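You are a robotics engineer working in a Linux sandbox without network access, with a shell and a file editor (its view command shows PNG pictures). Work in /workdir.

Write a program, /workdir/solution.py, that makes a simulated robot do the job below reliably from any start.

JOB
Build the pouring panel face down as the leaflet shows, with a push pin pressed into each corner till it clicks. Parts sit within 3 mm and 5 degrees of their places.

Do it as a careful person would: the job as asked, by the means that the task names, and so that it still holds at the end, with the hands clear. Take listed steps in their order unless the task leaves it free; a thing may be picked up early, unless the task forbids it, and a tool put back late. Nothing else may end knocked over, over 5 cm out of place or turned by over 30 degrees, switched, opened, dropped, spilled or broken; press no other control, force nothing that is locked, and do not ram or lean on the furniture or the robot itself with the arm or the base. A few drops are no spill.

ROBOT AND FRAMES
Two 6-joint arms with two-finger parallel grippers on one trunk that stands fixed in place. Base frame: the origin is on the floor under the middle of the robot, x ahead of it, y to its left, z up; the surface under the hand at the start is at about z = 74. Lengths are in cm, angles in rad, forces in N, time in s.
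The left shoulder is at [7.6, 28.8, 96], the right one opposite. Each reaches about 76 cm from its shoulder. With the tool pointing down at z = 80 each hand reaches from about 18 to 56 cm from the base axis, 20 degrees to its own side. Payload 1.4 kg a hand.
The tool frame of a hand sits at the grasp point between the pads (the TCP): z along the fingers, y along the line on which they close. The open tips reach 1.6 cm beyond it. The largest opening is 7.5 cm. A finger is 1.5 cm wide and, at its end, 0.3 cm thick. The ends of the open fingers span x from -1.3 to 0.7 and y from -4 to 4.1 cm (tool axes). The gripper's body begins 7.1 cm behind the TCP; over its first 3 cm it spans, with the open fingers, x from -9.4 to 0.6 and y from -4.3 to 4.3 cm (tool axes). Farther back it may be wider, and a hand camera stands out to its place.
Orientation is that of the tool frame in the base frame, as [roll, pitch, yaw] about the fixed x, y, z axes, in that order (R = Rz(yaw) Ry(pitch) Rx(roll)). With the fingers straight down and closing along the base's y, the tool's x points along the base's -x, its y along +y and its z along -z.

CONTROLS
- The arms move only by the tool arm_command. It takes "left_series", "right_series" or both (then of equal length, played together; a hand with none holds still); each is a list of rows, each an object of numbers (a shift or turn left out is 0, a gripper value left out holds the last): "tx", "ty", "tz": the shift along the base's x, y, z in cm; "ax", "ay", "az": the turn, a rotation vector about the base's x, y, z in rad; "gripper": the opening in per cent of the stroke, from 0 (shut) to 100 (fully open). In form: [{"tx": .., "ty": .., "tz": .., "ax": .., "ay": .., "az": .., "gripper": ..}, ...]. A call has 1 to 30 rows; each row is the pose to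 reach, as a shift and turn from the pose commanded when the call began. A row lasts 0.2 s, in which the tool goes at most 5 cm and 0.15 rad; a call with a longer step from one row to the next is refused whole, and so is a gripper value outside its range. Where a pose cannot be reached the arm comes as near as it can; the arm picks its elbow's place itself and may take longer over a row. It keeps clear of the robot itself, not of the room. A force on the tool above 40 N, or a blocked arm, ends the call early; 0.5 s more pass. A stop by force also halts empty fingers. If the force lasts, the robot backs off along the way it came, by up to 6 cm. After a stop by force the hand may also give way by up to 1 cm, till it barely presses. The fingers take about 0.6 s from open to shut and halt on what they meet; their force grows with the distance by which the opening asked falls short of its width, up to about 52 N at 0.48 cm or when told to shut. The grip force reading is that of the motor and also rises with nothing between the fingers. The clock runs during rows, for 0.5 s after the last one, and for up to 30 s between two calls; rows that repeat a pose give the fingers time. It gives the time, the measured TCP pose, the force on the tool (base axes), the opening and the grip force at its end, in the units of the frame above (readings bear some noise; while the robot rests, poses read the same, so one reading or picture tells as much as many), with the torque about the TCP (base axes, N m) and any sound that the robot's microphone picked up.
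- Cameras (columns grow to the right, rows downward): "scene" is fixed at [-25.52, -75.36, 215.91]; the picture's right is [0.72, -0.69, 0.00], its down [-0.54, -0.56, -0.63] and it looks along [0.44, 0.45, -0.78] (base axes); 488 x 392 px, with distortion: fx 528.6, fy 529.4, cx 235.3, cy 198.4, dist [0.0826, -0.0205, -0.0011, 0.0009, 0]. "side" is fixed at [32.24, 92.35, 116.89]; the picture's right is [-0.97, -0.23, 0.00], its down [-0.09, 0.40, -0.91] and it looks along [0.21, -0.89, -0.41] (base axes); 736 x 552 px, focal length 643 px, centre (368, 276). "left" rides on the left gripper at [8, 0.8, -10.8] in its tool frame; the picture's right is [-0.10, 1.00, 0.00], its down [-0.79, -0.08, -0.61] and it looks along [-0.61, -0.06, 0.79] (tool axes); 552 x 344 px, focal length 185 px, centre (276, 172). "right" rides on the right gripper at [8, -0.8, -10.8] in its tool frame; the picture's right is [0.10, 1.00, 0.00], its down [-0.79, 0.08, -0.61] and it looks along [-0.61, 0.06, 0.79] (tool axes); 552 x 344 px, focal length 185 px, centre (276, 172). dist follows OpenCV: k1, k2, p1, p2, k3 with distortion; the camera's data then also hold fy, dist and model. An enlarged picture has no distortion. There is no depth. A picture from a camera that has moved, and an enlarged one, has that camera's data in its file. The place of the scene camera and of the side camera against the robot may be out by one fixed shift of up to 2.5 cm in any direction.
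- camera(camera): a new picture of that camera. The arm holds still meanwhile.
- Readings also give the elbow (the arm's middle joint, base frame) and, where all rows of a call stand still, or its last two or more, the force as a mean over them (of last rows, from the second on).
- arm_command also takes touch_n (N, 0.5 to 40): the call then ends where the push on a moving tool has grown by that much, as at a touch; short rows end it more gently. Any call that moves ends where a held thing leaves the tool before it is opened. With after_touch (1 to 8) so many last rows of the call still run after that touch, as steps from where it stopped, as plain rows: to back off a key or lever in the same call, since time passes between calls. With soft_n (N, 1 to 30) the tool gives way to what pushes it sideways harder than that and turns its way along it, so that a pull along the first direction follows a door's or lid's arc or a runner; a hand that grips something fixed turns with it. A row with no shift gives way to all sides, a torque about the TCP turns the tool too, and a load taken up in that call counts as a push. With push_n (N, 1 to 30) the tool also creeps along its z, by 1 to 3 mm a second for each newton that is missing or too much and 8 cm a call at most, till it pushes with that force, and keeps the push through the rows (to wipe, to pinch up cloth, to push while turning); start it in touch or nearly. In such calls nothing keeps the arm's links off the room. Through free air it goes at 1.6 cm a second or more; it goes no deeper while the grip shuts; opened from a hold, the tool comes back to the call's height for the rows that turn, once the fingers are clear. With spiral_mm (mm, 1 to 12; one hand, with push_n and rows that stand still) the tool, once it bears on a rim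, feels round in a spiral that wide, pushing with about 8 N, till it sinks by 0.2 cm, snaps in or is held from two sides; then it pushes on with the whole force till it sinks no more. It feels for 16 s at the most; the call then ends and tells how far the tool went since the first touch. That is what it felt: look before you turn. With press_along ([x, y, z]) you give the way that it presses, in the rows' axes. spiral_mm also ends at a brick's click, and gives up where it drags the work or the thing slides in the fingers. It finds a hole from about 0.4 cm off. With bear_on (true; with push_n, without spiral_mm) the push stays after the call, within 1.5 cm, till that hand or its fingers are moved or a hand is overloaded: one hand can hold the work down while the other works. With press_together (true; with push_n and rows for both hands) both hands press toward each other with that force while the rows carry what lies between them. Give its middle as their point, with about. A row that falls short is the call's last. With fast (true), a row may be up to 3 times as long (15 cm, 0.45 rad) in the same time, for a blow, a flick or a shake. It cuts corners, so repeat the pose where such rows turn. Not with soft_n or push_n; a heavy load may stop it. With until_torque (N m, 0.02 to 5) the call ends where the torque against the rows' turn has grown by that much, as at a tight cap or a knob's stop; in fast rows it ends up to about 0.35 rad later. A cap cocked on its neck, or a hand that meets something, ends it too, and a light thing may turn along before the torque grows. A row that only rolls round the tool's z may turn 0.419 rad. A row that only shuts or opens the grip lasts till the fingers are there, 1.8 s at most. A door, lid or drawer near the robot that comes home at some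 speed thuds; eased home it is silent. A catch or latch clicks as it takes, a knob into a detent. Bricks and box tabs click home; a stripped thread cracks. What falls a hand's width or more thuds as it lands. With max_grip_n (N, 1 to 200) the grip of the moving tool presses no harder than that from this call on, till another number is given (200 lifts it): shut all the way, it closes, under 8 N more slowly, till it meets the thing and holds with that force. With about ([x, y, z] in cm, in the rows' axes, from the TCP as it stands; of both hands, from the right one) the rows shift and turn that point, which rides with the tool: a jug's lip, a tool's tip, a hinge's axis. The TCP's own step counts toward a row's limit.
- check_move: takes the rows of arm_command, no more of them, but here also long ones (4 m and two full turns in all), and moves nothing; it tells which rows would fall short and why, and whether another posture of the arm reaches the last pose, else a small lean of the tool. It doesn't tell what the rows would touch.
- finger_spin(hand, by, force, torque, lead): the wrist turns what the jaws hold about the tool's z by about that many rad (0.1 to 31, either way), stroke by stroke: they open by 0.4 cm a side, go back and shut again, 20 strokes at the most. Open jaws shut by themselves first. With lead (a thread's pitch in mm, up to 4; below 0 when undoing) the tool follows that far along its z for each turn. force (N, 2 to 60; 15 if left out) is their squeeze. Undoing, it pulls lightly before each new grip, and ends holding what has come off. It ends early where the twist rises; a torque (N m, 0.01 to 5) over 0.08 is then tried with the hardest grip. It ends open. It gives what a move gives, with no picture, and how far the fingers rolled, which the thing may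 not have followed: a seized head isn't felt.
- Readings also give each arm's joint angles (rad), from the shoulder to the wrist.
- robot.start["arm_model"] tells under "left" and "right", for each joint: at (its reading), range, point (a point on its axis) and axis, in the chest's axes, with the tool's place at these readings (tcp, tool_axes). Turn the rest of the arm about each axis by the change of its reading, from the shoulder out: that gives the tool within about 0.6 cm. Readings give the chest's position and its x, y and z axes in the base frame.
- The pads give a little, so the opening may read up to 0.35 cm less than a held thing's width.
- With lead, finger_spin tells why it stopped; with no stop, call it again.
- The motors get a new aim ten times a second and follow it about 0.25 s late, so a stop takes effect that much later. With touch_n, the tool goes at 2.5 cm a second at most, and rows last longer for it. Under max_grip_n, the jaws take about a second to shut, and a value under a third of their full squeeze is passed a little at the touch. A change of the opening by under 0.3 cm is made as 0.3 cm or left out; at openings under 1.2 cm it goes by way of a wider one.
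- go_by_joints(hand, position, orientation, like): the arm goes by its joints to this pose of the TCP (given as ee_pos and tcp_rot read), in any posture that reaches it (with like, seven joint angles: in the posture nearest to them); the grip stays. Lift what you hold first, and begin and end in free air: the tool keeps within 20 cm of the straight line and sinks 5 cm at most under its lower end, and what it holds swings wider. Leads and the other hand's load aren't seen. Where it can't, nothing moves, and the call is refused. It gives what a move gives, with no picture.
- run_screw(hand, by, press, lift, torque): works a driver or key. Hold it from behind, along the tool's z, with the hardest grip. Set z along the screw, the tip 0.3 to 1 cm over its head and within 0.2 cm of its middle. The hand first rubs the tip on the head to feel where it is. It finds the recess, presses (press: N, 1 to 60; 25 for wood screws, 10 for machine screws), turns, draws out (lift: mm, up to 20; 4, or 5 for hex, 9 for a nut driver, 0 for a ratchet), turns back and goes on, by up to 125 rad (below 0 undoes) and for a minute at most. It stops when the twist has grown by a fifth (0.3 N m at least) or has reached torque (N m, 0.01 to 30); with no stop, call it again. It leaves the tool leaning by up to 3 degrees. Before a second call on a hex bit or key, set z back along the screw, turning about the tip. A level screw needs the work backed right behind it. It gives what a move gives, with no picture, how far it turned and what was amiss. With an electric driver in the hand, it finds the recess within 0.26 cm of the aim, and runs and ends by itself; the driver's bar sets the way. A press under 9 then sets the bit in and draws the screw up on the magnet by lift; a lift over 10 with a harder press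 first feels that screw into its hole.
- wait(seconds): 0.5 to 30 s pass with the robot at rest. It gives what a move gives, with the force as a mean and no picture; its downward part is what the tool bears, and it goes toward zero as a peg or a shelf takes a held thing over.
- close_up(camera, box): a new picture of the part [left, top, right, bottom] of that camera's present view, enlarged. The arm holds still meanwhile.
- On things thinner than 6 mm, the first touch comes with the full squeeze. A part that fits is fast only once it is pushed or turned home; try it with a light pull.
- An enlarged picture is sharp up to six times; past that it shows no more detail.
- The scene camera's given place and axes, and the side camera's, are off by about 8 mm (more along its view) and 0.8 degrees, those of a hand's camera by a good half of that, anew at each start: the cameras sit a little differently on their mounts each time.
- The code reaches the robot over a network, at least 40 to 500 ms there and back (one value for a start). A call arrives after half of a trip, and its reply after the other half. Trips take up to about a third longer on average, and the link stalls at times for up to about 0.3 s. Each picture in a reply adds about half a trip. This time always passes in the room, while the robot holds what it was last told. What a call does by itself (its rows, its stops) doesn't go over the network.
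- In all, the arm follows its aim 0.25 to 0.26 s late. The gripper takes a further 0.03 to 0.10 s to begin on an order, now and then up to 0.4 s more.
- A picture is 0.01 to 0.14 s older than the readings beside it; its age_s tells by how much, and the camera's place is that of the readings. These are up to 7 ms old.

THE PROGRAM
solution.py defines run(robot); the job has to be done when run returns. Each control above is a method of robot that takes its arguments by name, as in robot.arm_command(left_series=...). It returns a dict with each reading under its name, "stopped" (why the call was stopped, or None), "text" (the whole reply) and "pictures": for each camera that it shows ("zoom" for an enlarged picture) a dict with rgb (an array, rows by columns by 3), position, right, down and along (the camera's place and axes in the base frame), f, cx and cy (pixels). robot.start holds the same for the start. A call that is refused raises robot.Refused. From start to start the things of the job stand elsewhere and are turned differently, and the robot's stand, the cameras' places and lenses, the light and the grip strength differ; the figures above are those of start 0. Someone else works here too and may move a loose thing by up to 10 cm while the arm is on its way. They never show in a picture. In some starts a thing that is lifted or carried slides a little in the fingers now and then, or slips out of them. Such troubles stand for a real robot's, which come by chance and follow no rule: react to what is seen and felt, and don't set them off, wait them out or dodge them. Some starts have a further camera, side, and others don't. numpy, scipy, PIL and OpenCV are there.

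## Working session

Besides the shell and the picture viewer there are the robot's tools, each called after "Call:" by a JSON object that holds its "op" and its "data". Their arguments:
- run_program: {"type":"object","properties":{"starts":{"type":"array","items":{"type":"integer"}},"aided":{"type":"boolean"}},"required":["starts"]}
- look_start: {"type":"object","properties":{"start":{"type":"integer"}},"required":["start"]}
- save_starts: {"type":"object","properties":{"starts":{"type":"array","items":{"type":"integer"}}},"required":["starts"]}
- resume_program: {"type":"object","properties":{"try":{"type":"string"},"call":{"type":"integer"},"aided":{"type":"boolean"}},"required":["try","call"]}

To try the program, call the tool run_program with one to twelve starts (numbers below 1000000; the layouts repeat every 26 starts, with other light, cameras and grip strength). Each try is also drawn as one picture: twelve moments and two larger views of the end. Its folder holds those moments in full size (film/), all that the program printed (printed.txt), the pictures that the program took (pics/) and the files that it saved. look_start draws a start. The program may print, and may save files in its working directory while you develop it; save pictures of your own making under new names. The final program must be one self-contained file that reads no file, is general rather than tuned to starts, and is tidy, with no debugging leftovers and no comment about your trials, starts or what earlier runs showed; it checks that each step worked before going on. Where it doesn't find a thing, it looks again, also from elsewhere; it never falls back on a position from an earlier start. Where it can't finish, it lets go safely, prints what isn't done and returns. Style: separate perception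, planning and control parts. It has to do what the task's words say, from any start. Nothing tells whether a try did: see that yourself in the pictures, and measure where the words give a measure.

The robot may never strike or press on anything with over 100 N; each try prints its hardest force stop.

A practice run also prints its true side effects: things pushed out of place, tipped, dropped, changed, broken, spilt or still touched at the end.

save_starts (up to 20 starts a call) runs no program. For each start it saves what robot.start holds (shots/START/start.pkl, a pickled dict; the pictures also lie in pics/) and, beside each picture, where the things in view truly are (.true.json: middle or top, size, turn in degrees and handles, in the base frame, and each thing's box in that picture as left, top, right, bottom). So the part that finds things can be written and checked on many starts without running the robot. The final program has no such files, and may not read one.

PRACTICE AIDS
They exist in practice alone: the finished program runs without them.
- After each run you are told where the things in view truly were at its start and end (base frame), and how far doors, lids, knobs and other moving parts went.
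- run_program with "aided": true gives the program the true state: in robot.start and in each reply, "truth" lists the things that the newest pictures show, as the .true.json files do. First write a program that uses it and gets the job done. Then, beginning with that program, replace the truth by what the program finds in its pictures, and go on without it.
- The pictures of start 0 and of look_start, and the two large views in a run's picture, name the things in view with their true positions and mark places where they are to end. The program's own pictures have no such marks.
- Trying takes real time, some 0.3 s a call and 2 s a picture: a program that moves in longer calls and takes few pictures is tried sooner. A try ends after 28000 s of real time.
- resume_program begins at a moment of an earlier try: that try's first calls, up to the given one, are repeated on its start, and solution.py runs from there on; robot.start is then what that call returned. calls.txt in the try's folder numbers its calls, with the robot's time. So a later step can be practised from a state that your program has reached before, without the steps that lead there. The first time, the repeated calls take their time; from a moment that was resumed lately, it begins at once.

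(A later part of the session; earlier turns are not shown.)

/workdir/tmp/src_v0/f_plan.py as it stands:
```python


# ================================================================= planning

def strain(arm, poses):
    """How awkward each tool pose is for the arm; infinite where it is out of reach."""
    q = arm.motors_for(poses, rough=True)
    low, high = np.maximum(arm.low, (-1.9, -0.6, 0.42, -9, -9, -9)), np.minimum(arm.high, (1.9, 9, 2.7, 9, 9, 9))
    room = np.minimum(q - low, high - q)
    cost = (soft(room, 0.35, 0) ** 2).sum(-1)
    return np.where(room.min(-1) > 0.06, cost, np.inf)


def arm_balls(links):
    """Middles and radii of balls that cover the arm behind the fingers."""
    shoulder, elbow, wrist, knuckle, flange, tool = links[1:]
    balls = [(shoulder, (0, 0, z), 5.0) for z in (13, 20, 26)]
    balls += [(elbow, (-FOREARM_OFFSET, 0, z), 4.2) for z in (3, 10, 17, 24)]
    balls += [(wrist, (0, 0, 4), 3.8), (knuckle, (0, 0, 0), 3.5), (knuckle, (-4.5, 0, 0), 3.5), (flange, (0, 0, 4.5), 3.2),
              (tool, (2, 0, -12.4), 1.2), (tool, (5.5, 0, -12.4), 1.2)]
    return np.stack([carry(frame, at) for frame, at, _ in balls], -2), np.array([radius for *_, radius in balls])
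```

```bash
cd /workdir; cat src/i_skills.py
```

```text
# Heights above its seat: at which a part meets its dowel, below which it is on it, and at which it comes to rest.
Heights = collections.namedtuple('Heights', 'entry on rest')
HEIGHTS = {LONG_BAR: Heights(DOWEL_HEIGHT, 1.2, 0.0), SHORT_BAR: Heights(DOWEL_HEIGHT - BAR_HEIGHT / 2, 0.8, 0.0),
           BLOCK: Heights(BLOCK_PLATE, 0.38, 0.0), PIN: Heights(NEEDLE, 1.06, 0.85)}
PANEL_DOUBT = spread(0.3, 0.012, 0.15, 0.004)


def mating_points(shape):
    """The points of a part that have to meet the dowels."""
    if shape is PIN:
        return np.array([[0, 0, -NEEDLE]])
    return np.array([middle for middle, *_ in shape.rings[1::2]])


class Worker:
    """The things that a hand can do with a part; each raises Trouble where it doesn't come off."""

    def __init__(self, robot):
        self.robot, self.scene = robot, robot.scene

    def hover(self, hand, tool, gap=None):
        self.robot.use(hand)
        self.robot.go(hand, hand.arm.motors_for(backed(tool, HOVER)), gap)

    def lose(self, part):
        self.scene.forget(part)
        raise Trouble(f'a {part.shape.name} is not where it was')

    def check_panel(self, fit, *ignored):
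        if fit.support(*(thing for thing in self.scene.assembly() if thing not in ignored))[0] < 0.42:
            self.scene.panel_lost = True
            raise Trouble('the panel is not where it was')

    def measure_panel(self, hand, doubt, slack):
        scene = self.scene
        view = hand.look(scene.panel.corners())
        fit = align([view], scene.things, {scene.panel: doubt}, slack, scene.assembly())
        DEBUG('view', view, scene.assembly(), scene.things, f'panel {fit.support()[0]:.2f}')
        DEBUG('log', f'  panel {fit.support()[0]:.2f} at {scene.panel.pose[:3, 3]} {np.degrees(yaw_of(scene.panel.pose)):.1f}')
        self.check_panel(fit)

    def confirm(self, hand, part, turns=(0,)):
        """Measures a lying part anew, trying it also turned by these angles."""
        groups = [[Body(part.shape, swung(part.pose, part.middle, (turn + more) * DEG))
                   for more in ((-16, -8, 0, 8, 16) if part.shape is PIN and len(turns) > 1 else (0,))] for turn in turns]
        view = hand.look(part.corners(), margin=1.5)
        body, score = best_match(view, self.scene.without(part), groups, 1.2)
        DEBUG('log', f'  confirm {score:.2f} moved {step_between(part.pose, body.pose).round(2)}')
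        if score < LIKELY - 0.1:
            self.lose(part)
        part.pose = body.pose

    def fit_load(self, hand, views, free, guesses=()):
        """Fits the held part as it was gripped, as otherwise guessed, and as if it had slid; keeps the best fit."""
        part, pads = hand.load, hand.pose @ make_pose(at=UP)
        fitted = [part] + self.scene.assembly() * bool(free)
        firm = (0.12, 0.12, 0.1), (0.006, 0.001, 0.015)
        if part.shape is PIN:
            firm = ((0.15, 0.15, 0.15), (0.1, 0.05, 0.1)) if guesses else ((0.08, 0.08, 0.08), (0.04, 0.03, 0.04))
        slid = (0.6, 0.15, 0.6), (0.04, 0.25, 0.04)
        before, results = {thing: thing.pose for thing in free}, []
        for local, doubt in [(local, firm) for local in (hand.gripped, *guesses)] + [(hand.gripped, slid)]:
            part.local = local
            for thing, pose in before.items():
                thing.pose = pose
            fit = align(views, self.scene.things, free | {part: spread_in(pads, *doubt, part.pose)},
                        2.0 if doubt is slid else 0.8, fitted)
            deeper = (part.middle - carry(hand.pose @ local, np.mean(part.shape.bounds, 0))) @ views[0].camera.pose[:3, 2]
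            score = fit.support(part)[0] - (0.1 + 0.15 * abs(deeper) * (part.shape is PIN)) * (doubt is slid)
            results.append((score, doubt, fit, [thing.pose for thing in fit.things]))
        _, doubt, fit, poses = max(results, key=lambda result: result[0])
        for thing, pose in zip(fit.things, poses):
            thing.pose = pose
        DEBUG('view', views[0], fitted, self.scene.things, f'load {fit.support(part)[0]:.2f} {fit.support()[0]:.2f}')
        DEBUG('log', f'  load {"/".join(f"{r[2].support(part)[0]:.2f}" for r in results)} all {fit.support()[0]:.2f} gap {hand.gap} slip {step_between(hand.gripped, part.local).round(2)} ' + ''.join(f'panel {step_between(p, t.pose)[:3].round(2)}' for t, p in before.items()))
        if free:
            self.check_panel(fit)
        if fit.support(part)[0] < 0.35:
            part.local = hand.gripped
            raise Trouble(f'the {part.shape.name} is not to be seen in the fingers')
        if guesses or doubt is slid:
            hand.gripped = part.local

    def check_load(self, hand, guesses=()):
        self.fit_load(hand, [hand.look(hand.load.corners(), margin=2.0)], {}, guesses)

    def close_on(self, move, take):
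        """Goes down to a pose from just above it, and grips there."""
        hand, name = move.hand, move.part.shape.name
        hand.slide(backed(take, 2.2))
        hand.settle(backed(take, 2.2), within=0.25, depth=0.4)
        if hand.creep(take) > 0.6:
            raise Trouble(f'the fingers do not get down to the {name}')
        hand.settle(take, within=0.15, tries=5, depth=0.12)
        hand.grip(0)
        DEBUG('log', f'  grip {hand.gap} of {move.grasp.width:.1f} miss {hand.miss(take, hand.TIPS)[0].round(2)} z {take[:3, 2].round(2)} y {take[:3, 1].round(2)}')
        if not -0.7 < hand.gap - move.grasp.width < 0.5:
            hand.grip(move.grasp.opening)
            raise Trouble(f'the fingers have not got the {name}')

    def draw_panel(self, move):
        """Takes hold of a bar on the panel, and by it slides the panel to a new pose."""
        hand, panel = move.hand, self.scene.panel
        grip = inverse(panel.pose) @ move.take
        self.hover(hand, move.take, move.grasp.opening)
        self.measure_panel(hand, PANEL_DOUBT, 1.5)
        self.close_on(move, panel.pose @ grip)
        before = hand.pose
        hand.creep(move.put @ grip)
        hand.relax()
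        moved = hand.pose @ inverse(before) @ panel.pose
        panel.pose = flat_pose(*moved[:2, 3], PANEL_Z, yaw_of(moved))
        hand.grip(move.grasp.opening)
        hand.withdraw()
        self.measure_panel(hand, spread(0.7, 0.04, 0.15, 0.004), 2.5)

    def pick(self, move):
        hand, part = move.hand, move.part
        grasp = inverse(part.pose) @ move.take
        self.hover(hand, move.take, move.grasp.opening)
        self.confirm(hand, part, {PIN: (0, 180), BLOCK: (0, 90, 180, 270)}.get(part.shape, (0,)))
        change = step_between(move.take, part.pose @ grasp)
        if norm(change[:3]) > 1.0 or norm(change[3:]) > 0.15:
            return
        hand.slide(backed(part.pose @ grasp, 2.6))
        self.confirm(hand, part)
        take = part.pose @ grasp
        self.close_on(move, take)
        squared = Body(part.shape, take @ inverse(move.grasp.pose))
        below = (part.middle - squared.middle) * UP
        across = (hand.miss(take, UP) - below) @ take[:3, 1] * take[:3, 1]
        as_lain = inverse(hand.pose) @ shifted(rolled(part.pose, squared.pose[:3, 1]), across)
        part.pose = shifted(squared.pose, below + across)
        hand.hold(part, move.grasp)
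        hand.withdraw()
        self.check_load(hand, [as_lain if part.shape is PIN else part.local])

    def rake(self, stroke):
        """Draws a part along with the free end of the bar in the hand; the part has to be found anew afterwards."""
        hand, bar = stroke.move.hand, stroke.move.part
        self.hover(hand, raised(stroke.start, 1.0) @ inverse(bar.local))
        self.check_load(hand)
        tool = stroke.start @ inverse(bar.local)
        ends = carry(bar.local, mating_points(bar.shape))
        end = ends[[norm(ends).argmax()]]
        hand.slide(raised(tool, 2.5))
        hand.creep(tool, end)
        DEBUG('stage', hand, stroke, 'touch')
        hand.creep(shifted(tool, stroke.shift), end)
        DEBUG('stage', hand, stroke, 'drawn')
        hand.slide(shifted(tool, stroke.shift - unit(stroke.shift) + 0.5 * UP))
        hand.withdraw()
        stroke.part.pose = shifted(stroke.part.pose, stroke.shift)
        self.scene.forget(stroke.part)

    def lay_down(self, move):
        hand, part = move.hand, move.part
        self.hover(hand, move.put @ inverse(part.local))
        self.check_load(hand)
        tool = move.put @ inverse(part.local)
        hand.slide(backed(tool, 1.0))
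        hand.creep(tool)
        hand.relax()
        hand.release(move.grasp.opening)
        hand.withdraw()
        part.pose = move.put

    def seat_views(self, hand, part, seat, wide=True):
        """A close picture of a part and its nearer dowel and, for a bar or if wide, one of the whole panel."""
        panel, marks = self.scene.panel, mating_points(part.shape)
        mark = marks[norm(carry(part.pose, marks) - hand.camera().pose[:3, 3]).argmin()]
        small = part.shape in (PIN, BLOCK)
        near = carry(part.pose, mark), carry(panel.pose @ seat, mark), part.corners() if small else hand.pose[:3, 3]
        view = hand.look(np.vstack(near), margin=2.0)
        return [view, hand.look(panel.corners(), view.camera)] if wide or not small else [view]

    def offset(self, part, seat):
        """How far a part's mating points and its middle are from their places."""
        points = np.vstack([mating_points(part.shape), np.mean(part.shape.bounds, 0)])
        return carry(inverse(self.scene.panel.pose) @ part.pose, points) - carry(seat, points)

    def mount(self, move):
        """Lines a part up over its dowels by eye and lowers it; a block is first let down inside its corner."""
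        hand, part, seat, panel = move.hand, move.part, move.seat, self.scene.panel
        entry, on, rest = HEIGHTS[part.shape]
        inward = -np.sign(seat[:3, 3]) * (1, 1, 0) * (part.shape is BLOCK)
        above = BLOCK_HEIGHT if part.shape is BLOCK else entry + 0.7

        def at(height, aside=0.0):
            return panel.pose @ shifted(seat, height * UP + aside) @ inverse(part.local), carry(part.local, marks)

        def sight(wide=False):
            self.fit_load(hand, self.seat_views(hand, part, seat, wide), {panel: PANEL_DOUBT})

        def goes_on(aside):
            for _ in range(3):
                if self.offset(part, seat)[:-1, 2].min() > entry + 0.03:
                    return False
                hand.creep(*at(rest - 0.2, aside))
                DEBUG('log', f'  down {self.offset(part, seat)[:-1].round(2).tolist()}')
                sight()
                off = self.offset(part, seat)[:-1]
                DEBUG('log', f'  seen {off.round(2).tolist()}')
                if norm(off[:, :2]).max() > 0.25 or off[:, 2].max() < on:
                    return norm(off[:, :2]).max() <= 0.25
            return False

        marks = mating_points(part.shape)
        self.hover(hand, at(0)[0])
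        sight(wide=True)
        for attempt in range(5):
            aside = 0.1 * rot_z(2.4 * attempt)[0] * (attempt > 1)
            hand.slide(at(above, 0.3 * inward)[0])
            hand.settle(*at(above, 0.3 * inward), within=0.2, tries=3, depth=0.3)
            sight()
            turn, way = hand.arm.steepest(*at(entry))
            lead = (0.3 * UP + 0.3 * way) @ panel.pose[:3, :3] * (part.shape is not BLOCK)
            hand.creep(*at(entry + 0.3, aside - lead + 0.3 * inward))
            hand.settle(*at(entry + 0.3, aside - lead - 0.03 * inward), way=way)
            DEBUG('log', f'  entry {(self.offset(part, seat)[:-1] + lead).round(2).tolist()} joint {np.abs(turn).argmax()} way {way.round(2)}')
            hand.plunge(turn, *at(entry - 0.3))
            DEBUG('log', f'  plunged {self.offset(part, seat)[:-1].round(2).tolist()}')
            if goes_on(aside) or (attempt and part.shape is BLOCK and norm(self.offset(part, seat)[0] * (3, 3, 1)) < 0.7):
                break
            hand.withdraw(above - self.offset(part, seat)[:-1, 2].min())
        else:
            raise Trouble(f'the {part.shape.name} does not go on its dowel')
        hand.relax()
        hand.release(move.grasp.opening)
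        hand.withdraw()
        self.inspect(hand, part, seat, rest)

    def inspect(self, hand, part, seat, height):
        """Checks that a part sits at about that height above its seat, and measures it; else finds how it lies."""
        panel, things = self.scene.panel, self.scene.things
        part.ride_on(panel)
        part.local = raised(seat, height)
        views = self.seat_views(hand, part, seat)
        tip = part.pose @ make_pose(at=-NEEDLE * UP)
        seated = spread_in(tip, (0.04, 0.04, 0.3), (0.08, 0.08, 0.01), part.pose) if part.shape is PIN else lying(0.1, 0.01)
        for doubt, slack in ((seated, 0.8), (spread(0.3, 0.1, 0.6), 2.0)):
            part.local = raised(seat, height)
            fit = align(views, things, {panel: PANEL_DOUBT, part: doubt}, slack, self.scene.assembly())
            off = self.offset(part, seat)[:-1]
            DEBUG('view', views[0], self.scene.assembly(), things, f'inspect {fit.support(part)[0]:.2f} {fit.support()[0]:.2f}')
            DEBUG('log', f'  inspect {fit.support(part)[0]:.2f} all {fit.support()[0]:.2f} off {off.round(2).tolist()} tilt {part.local[:2, 2].round(2)}')
            if fit.support(part)[0] > 0.5:
                break
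        else:
            part.local = raised(seat, height)
            self.check_panel(fit, part)
            self.lose(part)
        aside, above = (0.5, NEEDLE + 0.3) if part.shape is PIN else (0.25, 0.3)
        if norm(off[:, :2]).max() > aside or off[:, 2].max() > above:
            part.ride_on(None)
            raise Trouble(f'a {part.shape.name} does not sit right')
        part.local = raised(seat, height)
        return off[:, 2].max()

    def press(self, pin, hand, tool):
        """Takes a standing pin by its head from above and pushes it home; between pushes it is left to right itself."""
        panel, rest = self.scene.panel, HEIGHTS[PIN].rest
        seat = raised(pin.local, -rest)
        grasp = inverse(pin.pose) @ tool
        DEBUG('log', f'  {hand.name} q {hand.arm.motors_for(tool).round(2)} lean {np.degrees(angle_between(tool[:3, 2], -UP)):.0f}')
        self.hover(hand, tool, 4.0)
        self.inspect(hand, pin, seat, rest)
        home = panel.pose @ seat @ grasp
        hand.slide(raised(home, rest + 2.8))
        hand.settle(raised(home, rest + 2.8), within=0.2, depth=0.4)
        if hand.creep(raised(home, rest)) > 0.6:
            raise Trouble('the fingers do not get down to the pin')
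        for attempt in range(5):
            aside = 0.15 * rot_z(2.1 * attempt)[0] * (attempt > 1)
            hand.settle(shifted(home, aside + UP * (0.6 if attempt else rest)), np.array([PRESS_POINT]))
            hand.grip(0)
            DEBUG('log', f'  grip {hand.gap} {hand.miss(home, PRESS_POINT).round(2)}')
            if abs(hand.gap - PIN_WIDTH) > 0.4:
                hand.grip(4.0)
                raise Trouble('the fingers have not got the pin to press it')
            snapped = hand.push_down(shifted(home, aside), PRESS_POINT, PRESS_FORCE if attempt else 8.0)
            hand.grip(4.0)
            if snapped:
                break
        hand.withdraw()
        if self.inspect(hand, pin, seat, 0.0 if snapped else rest) > 0.2 and not snapped:
            raise Trouble('a pin does not click')
        pin.local = seat
```

```bash
cd /workdir; cat src/f_plan.py
```

```text
# ================================================================= planning

def strain(arm, q):
    """How awkward each set of joint angles is; infinite where the arm can't take it."""
    low, high = np.maximum(arm.low, (-1.9, -0.6, 0.46, -9, -9, -9)), np.minimum(arm.high, (1.9, 9, 2.7, 9, 9, 9))
    room = np.minimum(q - low, high - q)
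    return np.where(room.min(-1) > 0.06, (soft(room, 0.35, 0) ** 2).sum(-1), np.inf)


def outline(hand, gap=None):
    """Points all over the hand and its load, in the tool frame."""
    points = hand_shape(round(hand.gap if gap is None else gap, 1), hand.arm.side).skin
    return points if hand.load is None else np.vstack([points, carry(hand.load.local, hand.load.shape.skin)])


def route(scene, hand, goal, gap=None):
    """Joint angles to pass through on a clear way to the goal, or None."""
    arm, points = hand.arm, outline(hand, gap)

    def room(tool):
        return scene.clearance(carry(tool, points), hand.load)

    def drawn_back(q, back, up):
        pose = arm.frames(q)[-1]
        return arm.bounded(arm.solve(shifted(pose, up * UP - back * unit((pose[:3, 3] - arm.root) * (1, 1, 0)))))

    def clear(path):
        tools = arm.tool(np.vstack([np.linspace(a, b, 60) for a, b in zip(path, path[1:])]))
        steps = step_between(tools[:-1], tools[1:])
        gone = np.r_[0, np.cumsum(norm(steps[:, :3]) + 15 * norm(steps[:, 3:]))]
        margins = np.minimum(1.3, np.minimum(first + 0.3 * gone, last + 0.3 * (gone[-1] - gone)) - 0.6)
        samples = np.random.default_rng(0).permutation(np.unique(gone // 1.5, return_index=True)[1])
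        return all(room(tools[k]) > margins[k] for k in samples)

    first, last = room(arm.tool(hand.q)), room(arm.tool(goal))
    for back, up in ((0, 0), (0, 4), (0, 8), (6, 8), (-6, 10), (12, 12), (0, 18), (16, 18)):
        path = [hand.q, drawn_back(hand.q, back, up), drawn_back(goal, back, up), goal] if up else [hand.q, goal]
        if clear(path):
            return path[1:]
    return None


class Lookouts:
    """Poses all over one arm's range from which its camera can look at the table."""

    def __init__(self, hand):
        self.hand = hand
        draw = functools.partial(np.random.default_rng(0).uniform, size=4000)
        heading, out = hand.arm.side * draw(-0.8, 1.3), draw(20, 56)
        at = np.c_[hand.arm.root[:2] + out[:, None] * np.c_[np.cos(heading), np.sin(heading)], draw(82, 110)]
        tools = tool_pose(at, heading + draw(-2, 2), draw(-38, 55) * DEG) @ make_pose(rot_x(draw(-0.25, 0.25)))
        q = hand.arm.solve(tools)
        self.q = q[strain(hand.arm, q) < 0.6]

    def sight(self, points):
        """How well each point is seen from each lookout, from 0 to 1."""
        lens = View(self.hand.lens, self.hand.camera())
        free = cv2.dilate(lens.cover(self.hand.in_view(lens.camera)), np.ones((13, 13))) == 0
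        free[:8] = free[-8:] = free[:, :8] = free[:, -8:] = False
        cameras = self.hand.arm.tool(self.q) @ self.hand.arm.mount()
        local = carry(inverse(cameras), points)
        pixels = local[..., :2] / np.maximum(local[..., 2:], 1e-3) * lens.focal + lens.centre
        column, row = np.moveaxis(np.clip(pixels, 0, lens.size - 1).astype(int), -1, 0)
        far = norm(local)
        steep = (cameras[:, None, 2, 3] - points[:, 2]) / far
        return free[row, column] * soft(steep, 0.42, 0.72) * soft(far, 75, 42)

    def best(self, scene, merit):
        """The best lookout that the arm has a clear way to: its index and that way."""
        points = outline(self.hand)
        for k in np.argsort(-merit)[:np.sum(merit > 0)]:
            if scene.clearance(carry(self.hand.arm.tool(self.q[k]), points), self.hand.load) > 1.5:
                path = route(scene, self.hand, self.q[k])
                if path is not None:
                    return k, path
        raise Trouble('there is no place to look from')


HOVER = 5.5
RELAY_COST = 2.5
EASY = 3.5      # the most that taking a part should cost
SPARE_REACH = 0.6
HANDY_X = 42.0
PRESS_POINT = np.array([-0.1, 0, 0.42])
PRESS_FORCE = 26.0


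class Grasp:
    """A tool pose in a part's frame, the part's width there, and the opening to come with.

    A final grasp will do for mounting the part; an exact one allows no leeway.
    """

    def __init__(self, pose, width, opening, cost, final=True, exact=False):
        self.pose, self.width, self.opening, self.cost = pose, width, opening, cost
        self.final, self.exact = final, exact


def pads_on(point, yaw, lean, depth):
    """The tool pose whose pads hold a point, with the lowest corner of their tips that far below it."""
    rot = tool_pose((0, 0, 0), yaw, lean)[:3, :3]
    tip, inward = rot @ (0.14, 0, FINGER_TIP), rot @ (-0.2, 0, -0.98)
    lowest = min((rot @ (x, 0, FINGER_TIP))[2] for x in (0.73, -0.45))
    return make_pose(rot, point - tip - inward * (lowest + depth - tip[2]) / inward[2])


def bar_grasps(shape):
    """To mount a bar it is held near one end, so that the camera sees that end's hole and its dowel."""
    hole = shape.bounds[1][0] - BAR_HALF_WIDTH
    return [Grasp(flat_pose(0, 0, 0, flip) @ pads_on((along - hole, 0, 1.0), 0, lean * DEG, 0.7), 2 * BAR_HALF_WIDTH, 4.2,
                  (lean - 8) ** 2 / 2500 + {6: 0.0, 7.5: 0.6}.get(along, 0.1), 4 < along < 8)
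            for flip in (0, np.pi) for along in (2.8, 4.5, 6, 7.5, hole) for lean in range(-25, 46, 10)]


def block_grasps():
    """The plate lies on the bars at the end, so to mount it the pads take it over its foot, and only just."""
    holds = [(side, 0.7, 0.35) for side in range(4)] + [(side, -1.9, 0.6) for side in range(2)]
    return [Grasp(pads_on((along * (1 - side % 2), along * (side % 2), 1.65), side * np.pi / 2, lean * DEG, depth),
                  2 * BLOCK_HALF, FULL_GAP, (lean - 5) ** 2 / 2500 + 0.5 * (along < 0), along > 0)
            for side, along, depth in holds for lean in range(-25, 46, 10)]


def pin_grasps():
    """A lying pin is taken by its head, with the tool leaning so far that it can then hold the pin upright.

    Where the fingers can't get at it from the sides, it is taken from end to end to be laid elsewhere.
    """
    pin = lying_pin(0, 0, 0, 0)
    head, middle = carry(pin, PIN_HEAD), carry(pin, np.mean(PIN.bounds, 0))
    final = {(0, -38): 0.1, (0, -35): 0.0, (0, -30): 0.2, (180, 45): 12.0}
    ways = {(yaw, lean): (lean - 5) ** 2 / 5000 for yaw in (0, 180) for lean in range(-25, 46, 10)} | final
    across = [Grasp(inverse(pin) @ pads_on(head, yaw * DEG, lean * DEG, 0.75), PIN_WIDTH, 3.5, cost, (yaw, lean) in final)
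              for (yaw, lean), cost in ways.items()]
    lengthwise = [Grasp(inverse(pin) @ pads_on(middle, yaw * DEG, lean * DEG, 0.9), PIN_HEIGHT + NEEDLE, 6.2,
                        1.5 + (lean - 5) ** 2 / 5000, final=False, exact=True)
                  for yaw in (-90, 90) for lean in range(-15, 46, 10)]
    return across + lengthwise


GRASPS = {LONG_BAR: bar_grasps(LONG_BAR), SHORT_BAR: bar_grasps(SHORT_BAR), BLOCK: block_grasps(), PIN: pin_grasps()}

# For each seat, in the panel's frame, the poses that are equally right there.
SEATS = {LONG_BAR: [flat_pose(x, 0, 0, np.array([-0.5, 0.5]) * np.pi) for x in DOWELS[:2, 0]],
         SHORT_BAR: [flat_pose(0, y, 0, np.array([0, np.pi])) for y in DOWELS[1:3, 1]],
         BLOCK: [flat_pose(*DOWELS[k], DOWEL_HEIGHT, np.array([np.pi + k * np.pi / 2])) @ make_pose(at=-BLOCK_HOLE)
                 for k in range(4)],
         PIN: [flat_pose(x, y, DOWEL_HEIGHT, np.arange(0, 360, 10) * DEG) for x, y in DOWELS]}


def free_seats(scene, shape):
    taken = [part.local[:3, 3] for part in scene.parts(shape) if part.base is scene.panel]
    return [seat for seat in SEATS[shape] if all(norm(seat[0, :3, 3] - place) > 3 for place in taken)]


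def backed(tool, by):
    """The tool pose drawn up by so much, within the plane of its pads."""
    across = tool[..., :3, 1]
    return shifted(tool, by * unit(UP - across * across[..., 2:]))


def hand_fits(scene, arm, tool, opening, *ignored):
    """Whether the open hand is clear there and on its way down; the tips may come down to a surface."""
    skin = hand_shape(opening, arm.side).skin
    tips = skin[:, 2] > -1.25
    return all(scene.clearance(carry(backed(tool, up), skin[~tips]), *ignored) > 0.55
               and scene.clearance(carry(backed(tool, up + 0.55), skin[tips]), *ignored) > 0.25
               for up in (0, 1.5, 3.5))


def leeway(part):
    """Poses a little off a part's own, for which a grasp still takes it, and what they cost."""
    if part.shape is PIN:
        roll, turn = grid((0, -7, 7, -14, 14, -21, 21, -28, 28), (0, -9, 9, -18, 18))
        about, rot = PIN_HEAD, rot_x(turn * DEG) @ rot_z(roll * DEG)
        cost, lift = np.abs(roll) / 14 + np.abs(turn) / 15, 0.024 * np.abs(roll)
    elif part.shape is BLOCK:
        turn = np.array([0, -8, 8, -15, 15])
        about, rot, cost, lift = np.zeros(3), rot_z(turn * DEG), np.abs(turn) / 12, 0 * turn
    else:
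        roll = np.array([0, -6, 6, -12, 12])
        about, rot, cost, lift = UP, rot_x(roll * DEG), np.abs(roll) / 10, 0.035 * np.abs(roll)
    return raised(part.pose @ make_pose(rot, about) @ make_pose(at=-about), lift), cost


def relay_spots(scene, part):
    """Poses in which a part might be laid down: between the other things, where the table surely is."""
    x, y = grid(np.arange(20, 68, 3.5), np.arange(-50, 62, 3.5))
    places = np.c_[x, y, np.full(len(x), TABLE_Z)]
    places[:, 2] = scene.level(places, part)
    hull = ConvexHull(scene.extent).equations
    inside = (places[:, :2] @ hull[:, :2].T + hull[:, 2]).max(1) < -2.5
    flat = (places[:, 2] < TABLE_Z + 0.05) | (np.abs(places[:, 2] - scene.panel.pose[2, 3]) < 0.05)
    x, y, level = places[inside & flat].T
    spot, yaw = grid(np.arange(len(x)), np.arange(0, 360, 24) * DEG)
    return level_pose(part.shape, x[spot], y[spot], level[spot], yaw)


def spot_is_free(scene, part, pose):
    """Whether a part would have level room all round at a pose."""
    around = np.arange(8) * np.pi / 4
    points = carry(pose, part.shape.skin[::9])[:, None] + 1.8 * np.c_[np.cos(around), np.sin(around), 0 * around]
    return np.ptp(scene.level(np.vstack(points), part)) < 0.1


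def rake_poses(bar, grip, part, way):
    """Poses of a bar that is held at grip, with its other end low behind a part; and what each costs."""
    end = -np.sign(grip[0, 3])
    side, slope, roll, beyond = grid((-1, 1), np.arange(0, 19, 6) * DEG, np.arange(-60, 61, 10) * DEG, (3.2, 1.5))
    rot = rot_z(np.arctan2(way[1], way[0]) + side * np.pi / 2) @ rot_y(end * slope) @ rot_x(roll)
    behind = ((part.middle - part.corners()) @ way).max() + BAR_HALF_WIDTH + 1.4
    blade = np.outer(end * (bar.shape.bounds[1][0] - beyond), (1, 0, 0)) + UP
    poses = make_pose(rot, part.middle - behind * way) @ make_pose(at=-blade)
    lowest = carry(poses, np.vstack(bar.shape.corners))[..., 2].min(1)
    return raised(poses, TABLE_Z + 0.45 - lowest), 2 * slope + 1.5 * np.abs(roll) - 0.6 * beyond


Move = collections.namedtuple('Move', 'cost part hand grasp take put seat')
Stroke = collections.namedtuple('Stroke', 'cost move part start shift')


class Planner:
    """Finds the cheapest way for a part to a seat, laying it down to take it anew up to twice on the way."""

    def __init__(self, scene, hands):
        self.scene, self.hands = scene, hands
        self.failures = {hand: [] for hand in hands}     # tool poses

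    @contextlib.contextmanager
    def attempt(self, hand, tool):
        """Remembers where a hand was working if the enclosed step fails."""
        self.failures[hand].append(tool)
        yield
        self.failures[hand].pop()

    def effort(self, hand, tools):
        """The strain of working at each tool pose and of coming to it; more where a step has failed before."""
        arm = hand.arm
        cost = np.maximum(*(strain(arm, arm.motors_for(backed(tools, by), rough=True)) for by in (0, HOVER)))
        for failed in self.failures[hand]:
            cost += 2 * np.exp(-((tools - failed) ** 2 * (2, 2, 2, 0.1)).sum((-1, -2)))
        return cost

    def plan(self, part, seats, relays=2):
        """The first move of that way, or None."""
        scene = self.scene
        pairs = [(hand, grasp) for hand in self.hands for grasp in GRASPS[part.shape]]
        starts, start_cost = leeway(part)
        held = part.base in self.hands
        if held:
            pairs.append((part.base, self.present_grasp(part)))
            starts, start_cost = starts[:1], start_cost[:1]
        seats = np.vstack(seats)
        goals = scene.panel.pose @ seats
        poses = np.vstack([starts, goals] + [relay_spots(scene, part)] * (relays > 0))
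        begin, end, spots = np.split(np.arange(len(poses)), np.cumsum([len(starts), len(goals)]))
        cost = np.array([self.effort(hand, poses @ grasp.pose) + grasp.cost / 2 for hand, grasp in pairs])
        cost[:, begin] += start_cost
        cost[np.ix_([grasp.exact for _, grasp in pairs], begin[1:])] = np.inf
        cost[:, end] += 0.1 * (PANEL_HALF[0] - (goals - scene.panel.pose)[:, 0, 3])
        cost[:, spots] += 0.004 * norm(poses[spots, :2, 3] - scene.panel.pose[:2, 3])
        cost[np.ix_([not grasp.final for _, grasp in pairs], end)] = np.inf
        if held:
            cost[:, 0] = np.r_[np.full(len(pairs) - 1, np.inf), 0]
        checked = {(len(pairs) - 1, 0)} if held else set()
        for _ in range(1500):
            total, chain = self.cheapest(cost, begin, end, spots, relays)
            if not np.isfinite(total):
                return None
            for pair, pose in [step for step in chain if step not in checked]:
                hand, grasp = pairs[pair]
                if pose >= len(starts) + len(goals) and not spot_is_free(scene, part, poses[pose]):
                    cost[:, pose] = np.inf
                elif not hand_fits(scene, hand.arm, poses[pose] @ grasp.pose, grasp.opening, part):
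                    cost[pair, pose] = np.inf
                else:
                    checked.add((pair, pose))
                    continue
                break
            else:
                (pair, first), (_, second) = chain[:2]
                hand, grasp = pairs[pair]
                seat = seats[second - len(starts)] if len(chain) == 2 else None
                return Move(total, part, hand, grasp, poses[first] @ grasp.pose, poses[second], seat)
        return None

    @staticmethod
    def present_grasp(part):
        """How a part is held; it will do for mounting if it is much like one of the grasps for that."""
        pose, planned = inverse(part.local), part.base.grasp
        steps = step_between(pose, np.array([grasp.pose for grasp in GRASPS[part.shape] if grasp.final]))
        final = np.any((norm(steps[:, :3]) < 1.3) & (norm(steps[:, 3:]) < 0.45))
        return Grasp(pose, planned.width, planned.opening, 0.0, final)

    @staticmethod
    def cheapest(cost, begin, end, spots, relays):
        """The cheapest chain of (pair, pose) through the table of costs, and its total."""
        arrive, leave, between = cost[:, begin].min(1), cost[:, end].min(1), cost[:, spots]
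        layers, totals = [], [arrive + leave]
        for _ in range(relays):
            laid = arrive[:, None] + between
            taken = laid.min(0) + RELAY_COST + between
            layers.append((laid, taken))
            arrive = taken.min(1)
            totals.append(arrive + leave)
        count, pair = np.unravel_index(np.argmin(totals), np.shape(totals))
        chain = [(pair, end[cost[pair, end].argmin()])]
        for laid, taken in reversed(layers[:count]):
            spot = taken[pair].argmin()
            chain.append((pair, spots[spot]))
            pair = laid[:, spot].argmin()
            chain.append((pair, spots[spot]))
        chain.append((pair, begin[cost[pair, begin].argmin()]))
        return np.min(totals), chain[::-1]

    def next_move(self, parts, seats):
        """The cheapest first move of any of these parts."""
        for relays in (0, 2):
            moves = [move for move in (self.plan(part, seats, relays) for part in parts) if move]
            if moves and (relays or min(move.cost for move in moves) < 2 * RELAY_COST):
                return min(moves, key=lambda move: move.cost)
        return None

    def put_aside(self, part):
        """The easiest move that lays a held part down, or None."""
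        hand, grasp, spots = part.base, self.present_grasp(part), relay_spots(self.scene, part)
        costs = self.effort(hand, spots @ grasp.pose) + 0.01 * norm(spots[:, :3, 3] - part.middle)
        for k in np.argsort(costs)[:np.isfinite(costs).sum()]:
            if spot_is_free(self.scene, part, spots[k]) and hand_fits(self.scene, hand.arm, spots[k] @ grasp.pose, grasp.opening, part):
                return Move(costs[k], part, hand, grasp, None, spots[k], None)
        return None

    def press_pose(self, pin, busy):
        """The hand and the tool pose to press a standing pin home: pads on its head, tips over its flange."""
        yaw, lean = grid(np.arange(0, 360, 10) * DEG, np.arange(0, 36, 5) * DEG)
        tools = tool_pose(pin.pose[:3, 3] + 1.85 * UP, yaw, lean) @ make_pose(at=-PRESS_POINT)
        options = []
        for hand in self.hands:
            costs = self.effort(hand, tools) + lean + 0.7 * (hand is not busy)
            for k in np.flatnonzero(np.isfinite(costs)):
                q = hand.arm.motors_for(tools[k])
                lag = hand.arm.lag_for(q, -PRESS_FORCE * UP, PRESS_POINT)
                options.append((costs[k] + strain(hand.arm, q + lag) + 40 * lag[3:] @ lag[3:], hand, tools[k]))
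        for cost, hand, tool in sorted(options, key=lambda option: option[0]):
            if np.isfinite(cost) and hand_fits(self.scene, hand.arm, tool, 4.0, pin):
                return hand, tool
        raise Trouble('no hand can press a pin')

    def takes(self, part, *ignored):
        """The moves that take a part at ease, one for each hand and grasp that will do; the cheapest first."""
        grasps = GRASPS[part.shape]
        starts, start_cost = leeway(part)
        tools = starts @ np.array([grasp.pose for grasp in grasps])[:, None]
        costs = np.array([self.effort(hand, tools) for hand in self.hands]) + start_cost
        costs += [[grasp.cost / 2] for grasp in grasps]
        costs[:, [grasp.exact for grasp in grasps], 1:] = np.inf
        while costs.min() < EASY:
            side, kind, start = best = np.unravel_index(costs.argmin(), costs.shape)
            move = Move(costs[best], part, self.hands[side], grasps[kind], tools[kind, start], part.pose, None)
            costs[best] = np.inf
            if hand_fits(self.scene, move.hand.arm, move.take, move.grasp.opening, part, *ignored):
                costs[side, kind] = np.inf
                yield move

    def within_reach(self, shape, pose):
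        """Whether a part could be taken at a pose with a little to spare, once the other parts are out of the way."""
        return any(self.takes(Body(shape, shifted(pose, (SPARE_REACH, 0, 0))), *self.scene.lying()))

    def stranded(self):
        return [part for part in self.scene.lying() if not self.within_reach(part.shape, part.pose)]

    def distance(self, place):
        """How far a place is from the nearer arm."""
        return min(norm((place - hand.arm.root)[:2]) for hand in self.hands)

    def rake_shifts(self, part, bar):
        """The shifts that would bring a part nearer or into reach, however it turns; each with what it gains."""
        near_enough, turns = (55, (-10, 10)) if part.shape in BARS else (61, (0, 45, 90, 135))
        found, skin = [], carry(part.pose, part.shape.skin[::3])
        for yaw, length in itertools.product(np.arange(0, 360, 12) * DEG, (3, 6, 9, 12)):
            shift = length * rot_z(yaw)[:, 0]
            before, after = (max(self.distance(part.middle + way), near_enough) for way in (0, shift))
            room = [self.scene.room(skin + share * shift, part, bar) for share in np.arange(7) / 5.5]
            if after < before + 0.5 and min(room) > min(room[0], 0.6) - 0.1:
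                poses = shifted(swung(part.pose, part.middle, np.array(turns) * DEG), shift)
                gain = before - after + 3 * np.mean([self.within_reach(part.shape, pose) for pose in poses]) - 0.1 * length
                found += [(gain, shift)] if gain > 1 else []
        return found

    def best_stroke(self, bar, parts, holds):
        """The best stroke at one of these parts, with the bar taken by one of these moves; or None."""
        options = []
        for part in [part for part in parts if part is not bar]:
            for gain, shift in self.rake_shifts(part, bar):
                for move in holds:
                    grip = move.grasp.pose
                    poses, costs = rake_poses(bar, grip, part, unit(shift))
                    costs += move.cost / 3 - gain + 2 * self.effort(move.hand, poses @ grip)
                    poses, costs = poses[costs < 2], costs[costs < 2]
                    if len(poses):
                        costs += self.effort(move.hand, shifted(poses, shift) @ grip)
                        options += [Stroke(cost, move, part, pose, shift) for cost, pose in zip(costs, poses) if cost < 2]
        for stroke in sorted(options, key=lambda stroke: stroke.cost)[:4000]:
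            move = stroke.move
            fingers = carry(move.grasp.pose, hand_shape(move.grasp.width, move.hand.arm.side).skin[::2])
            points = np.vstack([bar.shape.skin, fingers - 0.3 * UP])
            poses = shifted(stroke.start, np.linspace(stroke.shift, 0 * stroke.shift, 7))
            if all(self.scene.clearance(carry(pose, points), bar, stroke.part) > 0.44 for pose in poses):
                return stroke
        return None

    def stroke(self, bars, parts):
        """The best stroke at one of these parts with one of these bars, as it is held or as it can be taken; or None."""
        strokes = []
        for bar in bars:
            if bar.base in self.hands:
                holds = [Move(0.0, bar, bar.base, self.present_grasp(bar), None, None, None)]
            else:
                holds = [move for move in self.takes(bar) if abs(move.grasp.pose[0, 3]) > 4]
            strokes.append(self.best_stroke(bar, parts, holds))
        return min(filter(None, strokes), key=lambda stroke: stroke.cost, default=None)

    def panel_goal(self):
        """Where to draw the panel, or None: on its mat, and so near that the far pins can be pressed firmly."""
        scene, panel = self.scene, self.scene.panel
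        far = max(self.distance(dowel) for dowel in carry(scene.mat.pose, DOWELS @ np.eye(2, 3)))
        step = step_between(panel.pose, shifted(scene.mat.pose, (-np.clip(far - 54.5, 0, 4.2), 0, PANEL_Z - TABLE_Z)))
        goal, assembly = panel.pose, scene.assembly()
        needed = min(scene.room(carry(goal, PANEL.skin), *assembly), 0.5) - 0.1
        for pose in (nudged(panel.pose, share * step) for share in np.linspace(0.1, 1, 10)):
            if scene.room(carry(pose, PANEL.skin), *assembly) < needed:
                break
            goal = pose
        return goal if norm(carry(goal, PANEL.skin) - carry(panel.pose, PANEL.skin)).max() > 2 else None

    def panel_move(self, goal):
        """The move that draws the panel to a goal by one of the bars on it, or None."""
        options = []
        for bar in [thing for thing in self.scene.assembly() if thing.shape in BARS]:
            for move in self.takes(bar):
                tool = goal @ inverse(self.scene.panel.pose) @ move.take
                cost = move.cost + self.effort(move.hand, tool) + 0.1 * abs(move.grasp.pose[0, 3])
                if np.isfinite(cost) and hand_fits(self.scene, move.hand.arm, tool, move.grasp.opening, *self.scene.assembly()):
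                    options.append(move._replace(cost=cost, put=goal))
        return min(options, key=lambda move: move.cost, default=None)
```

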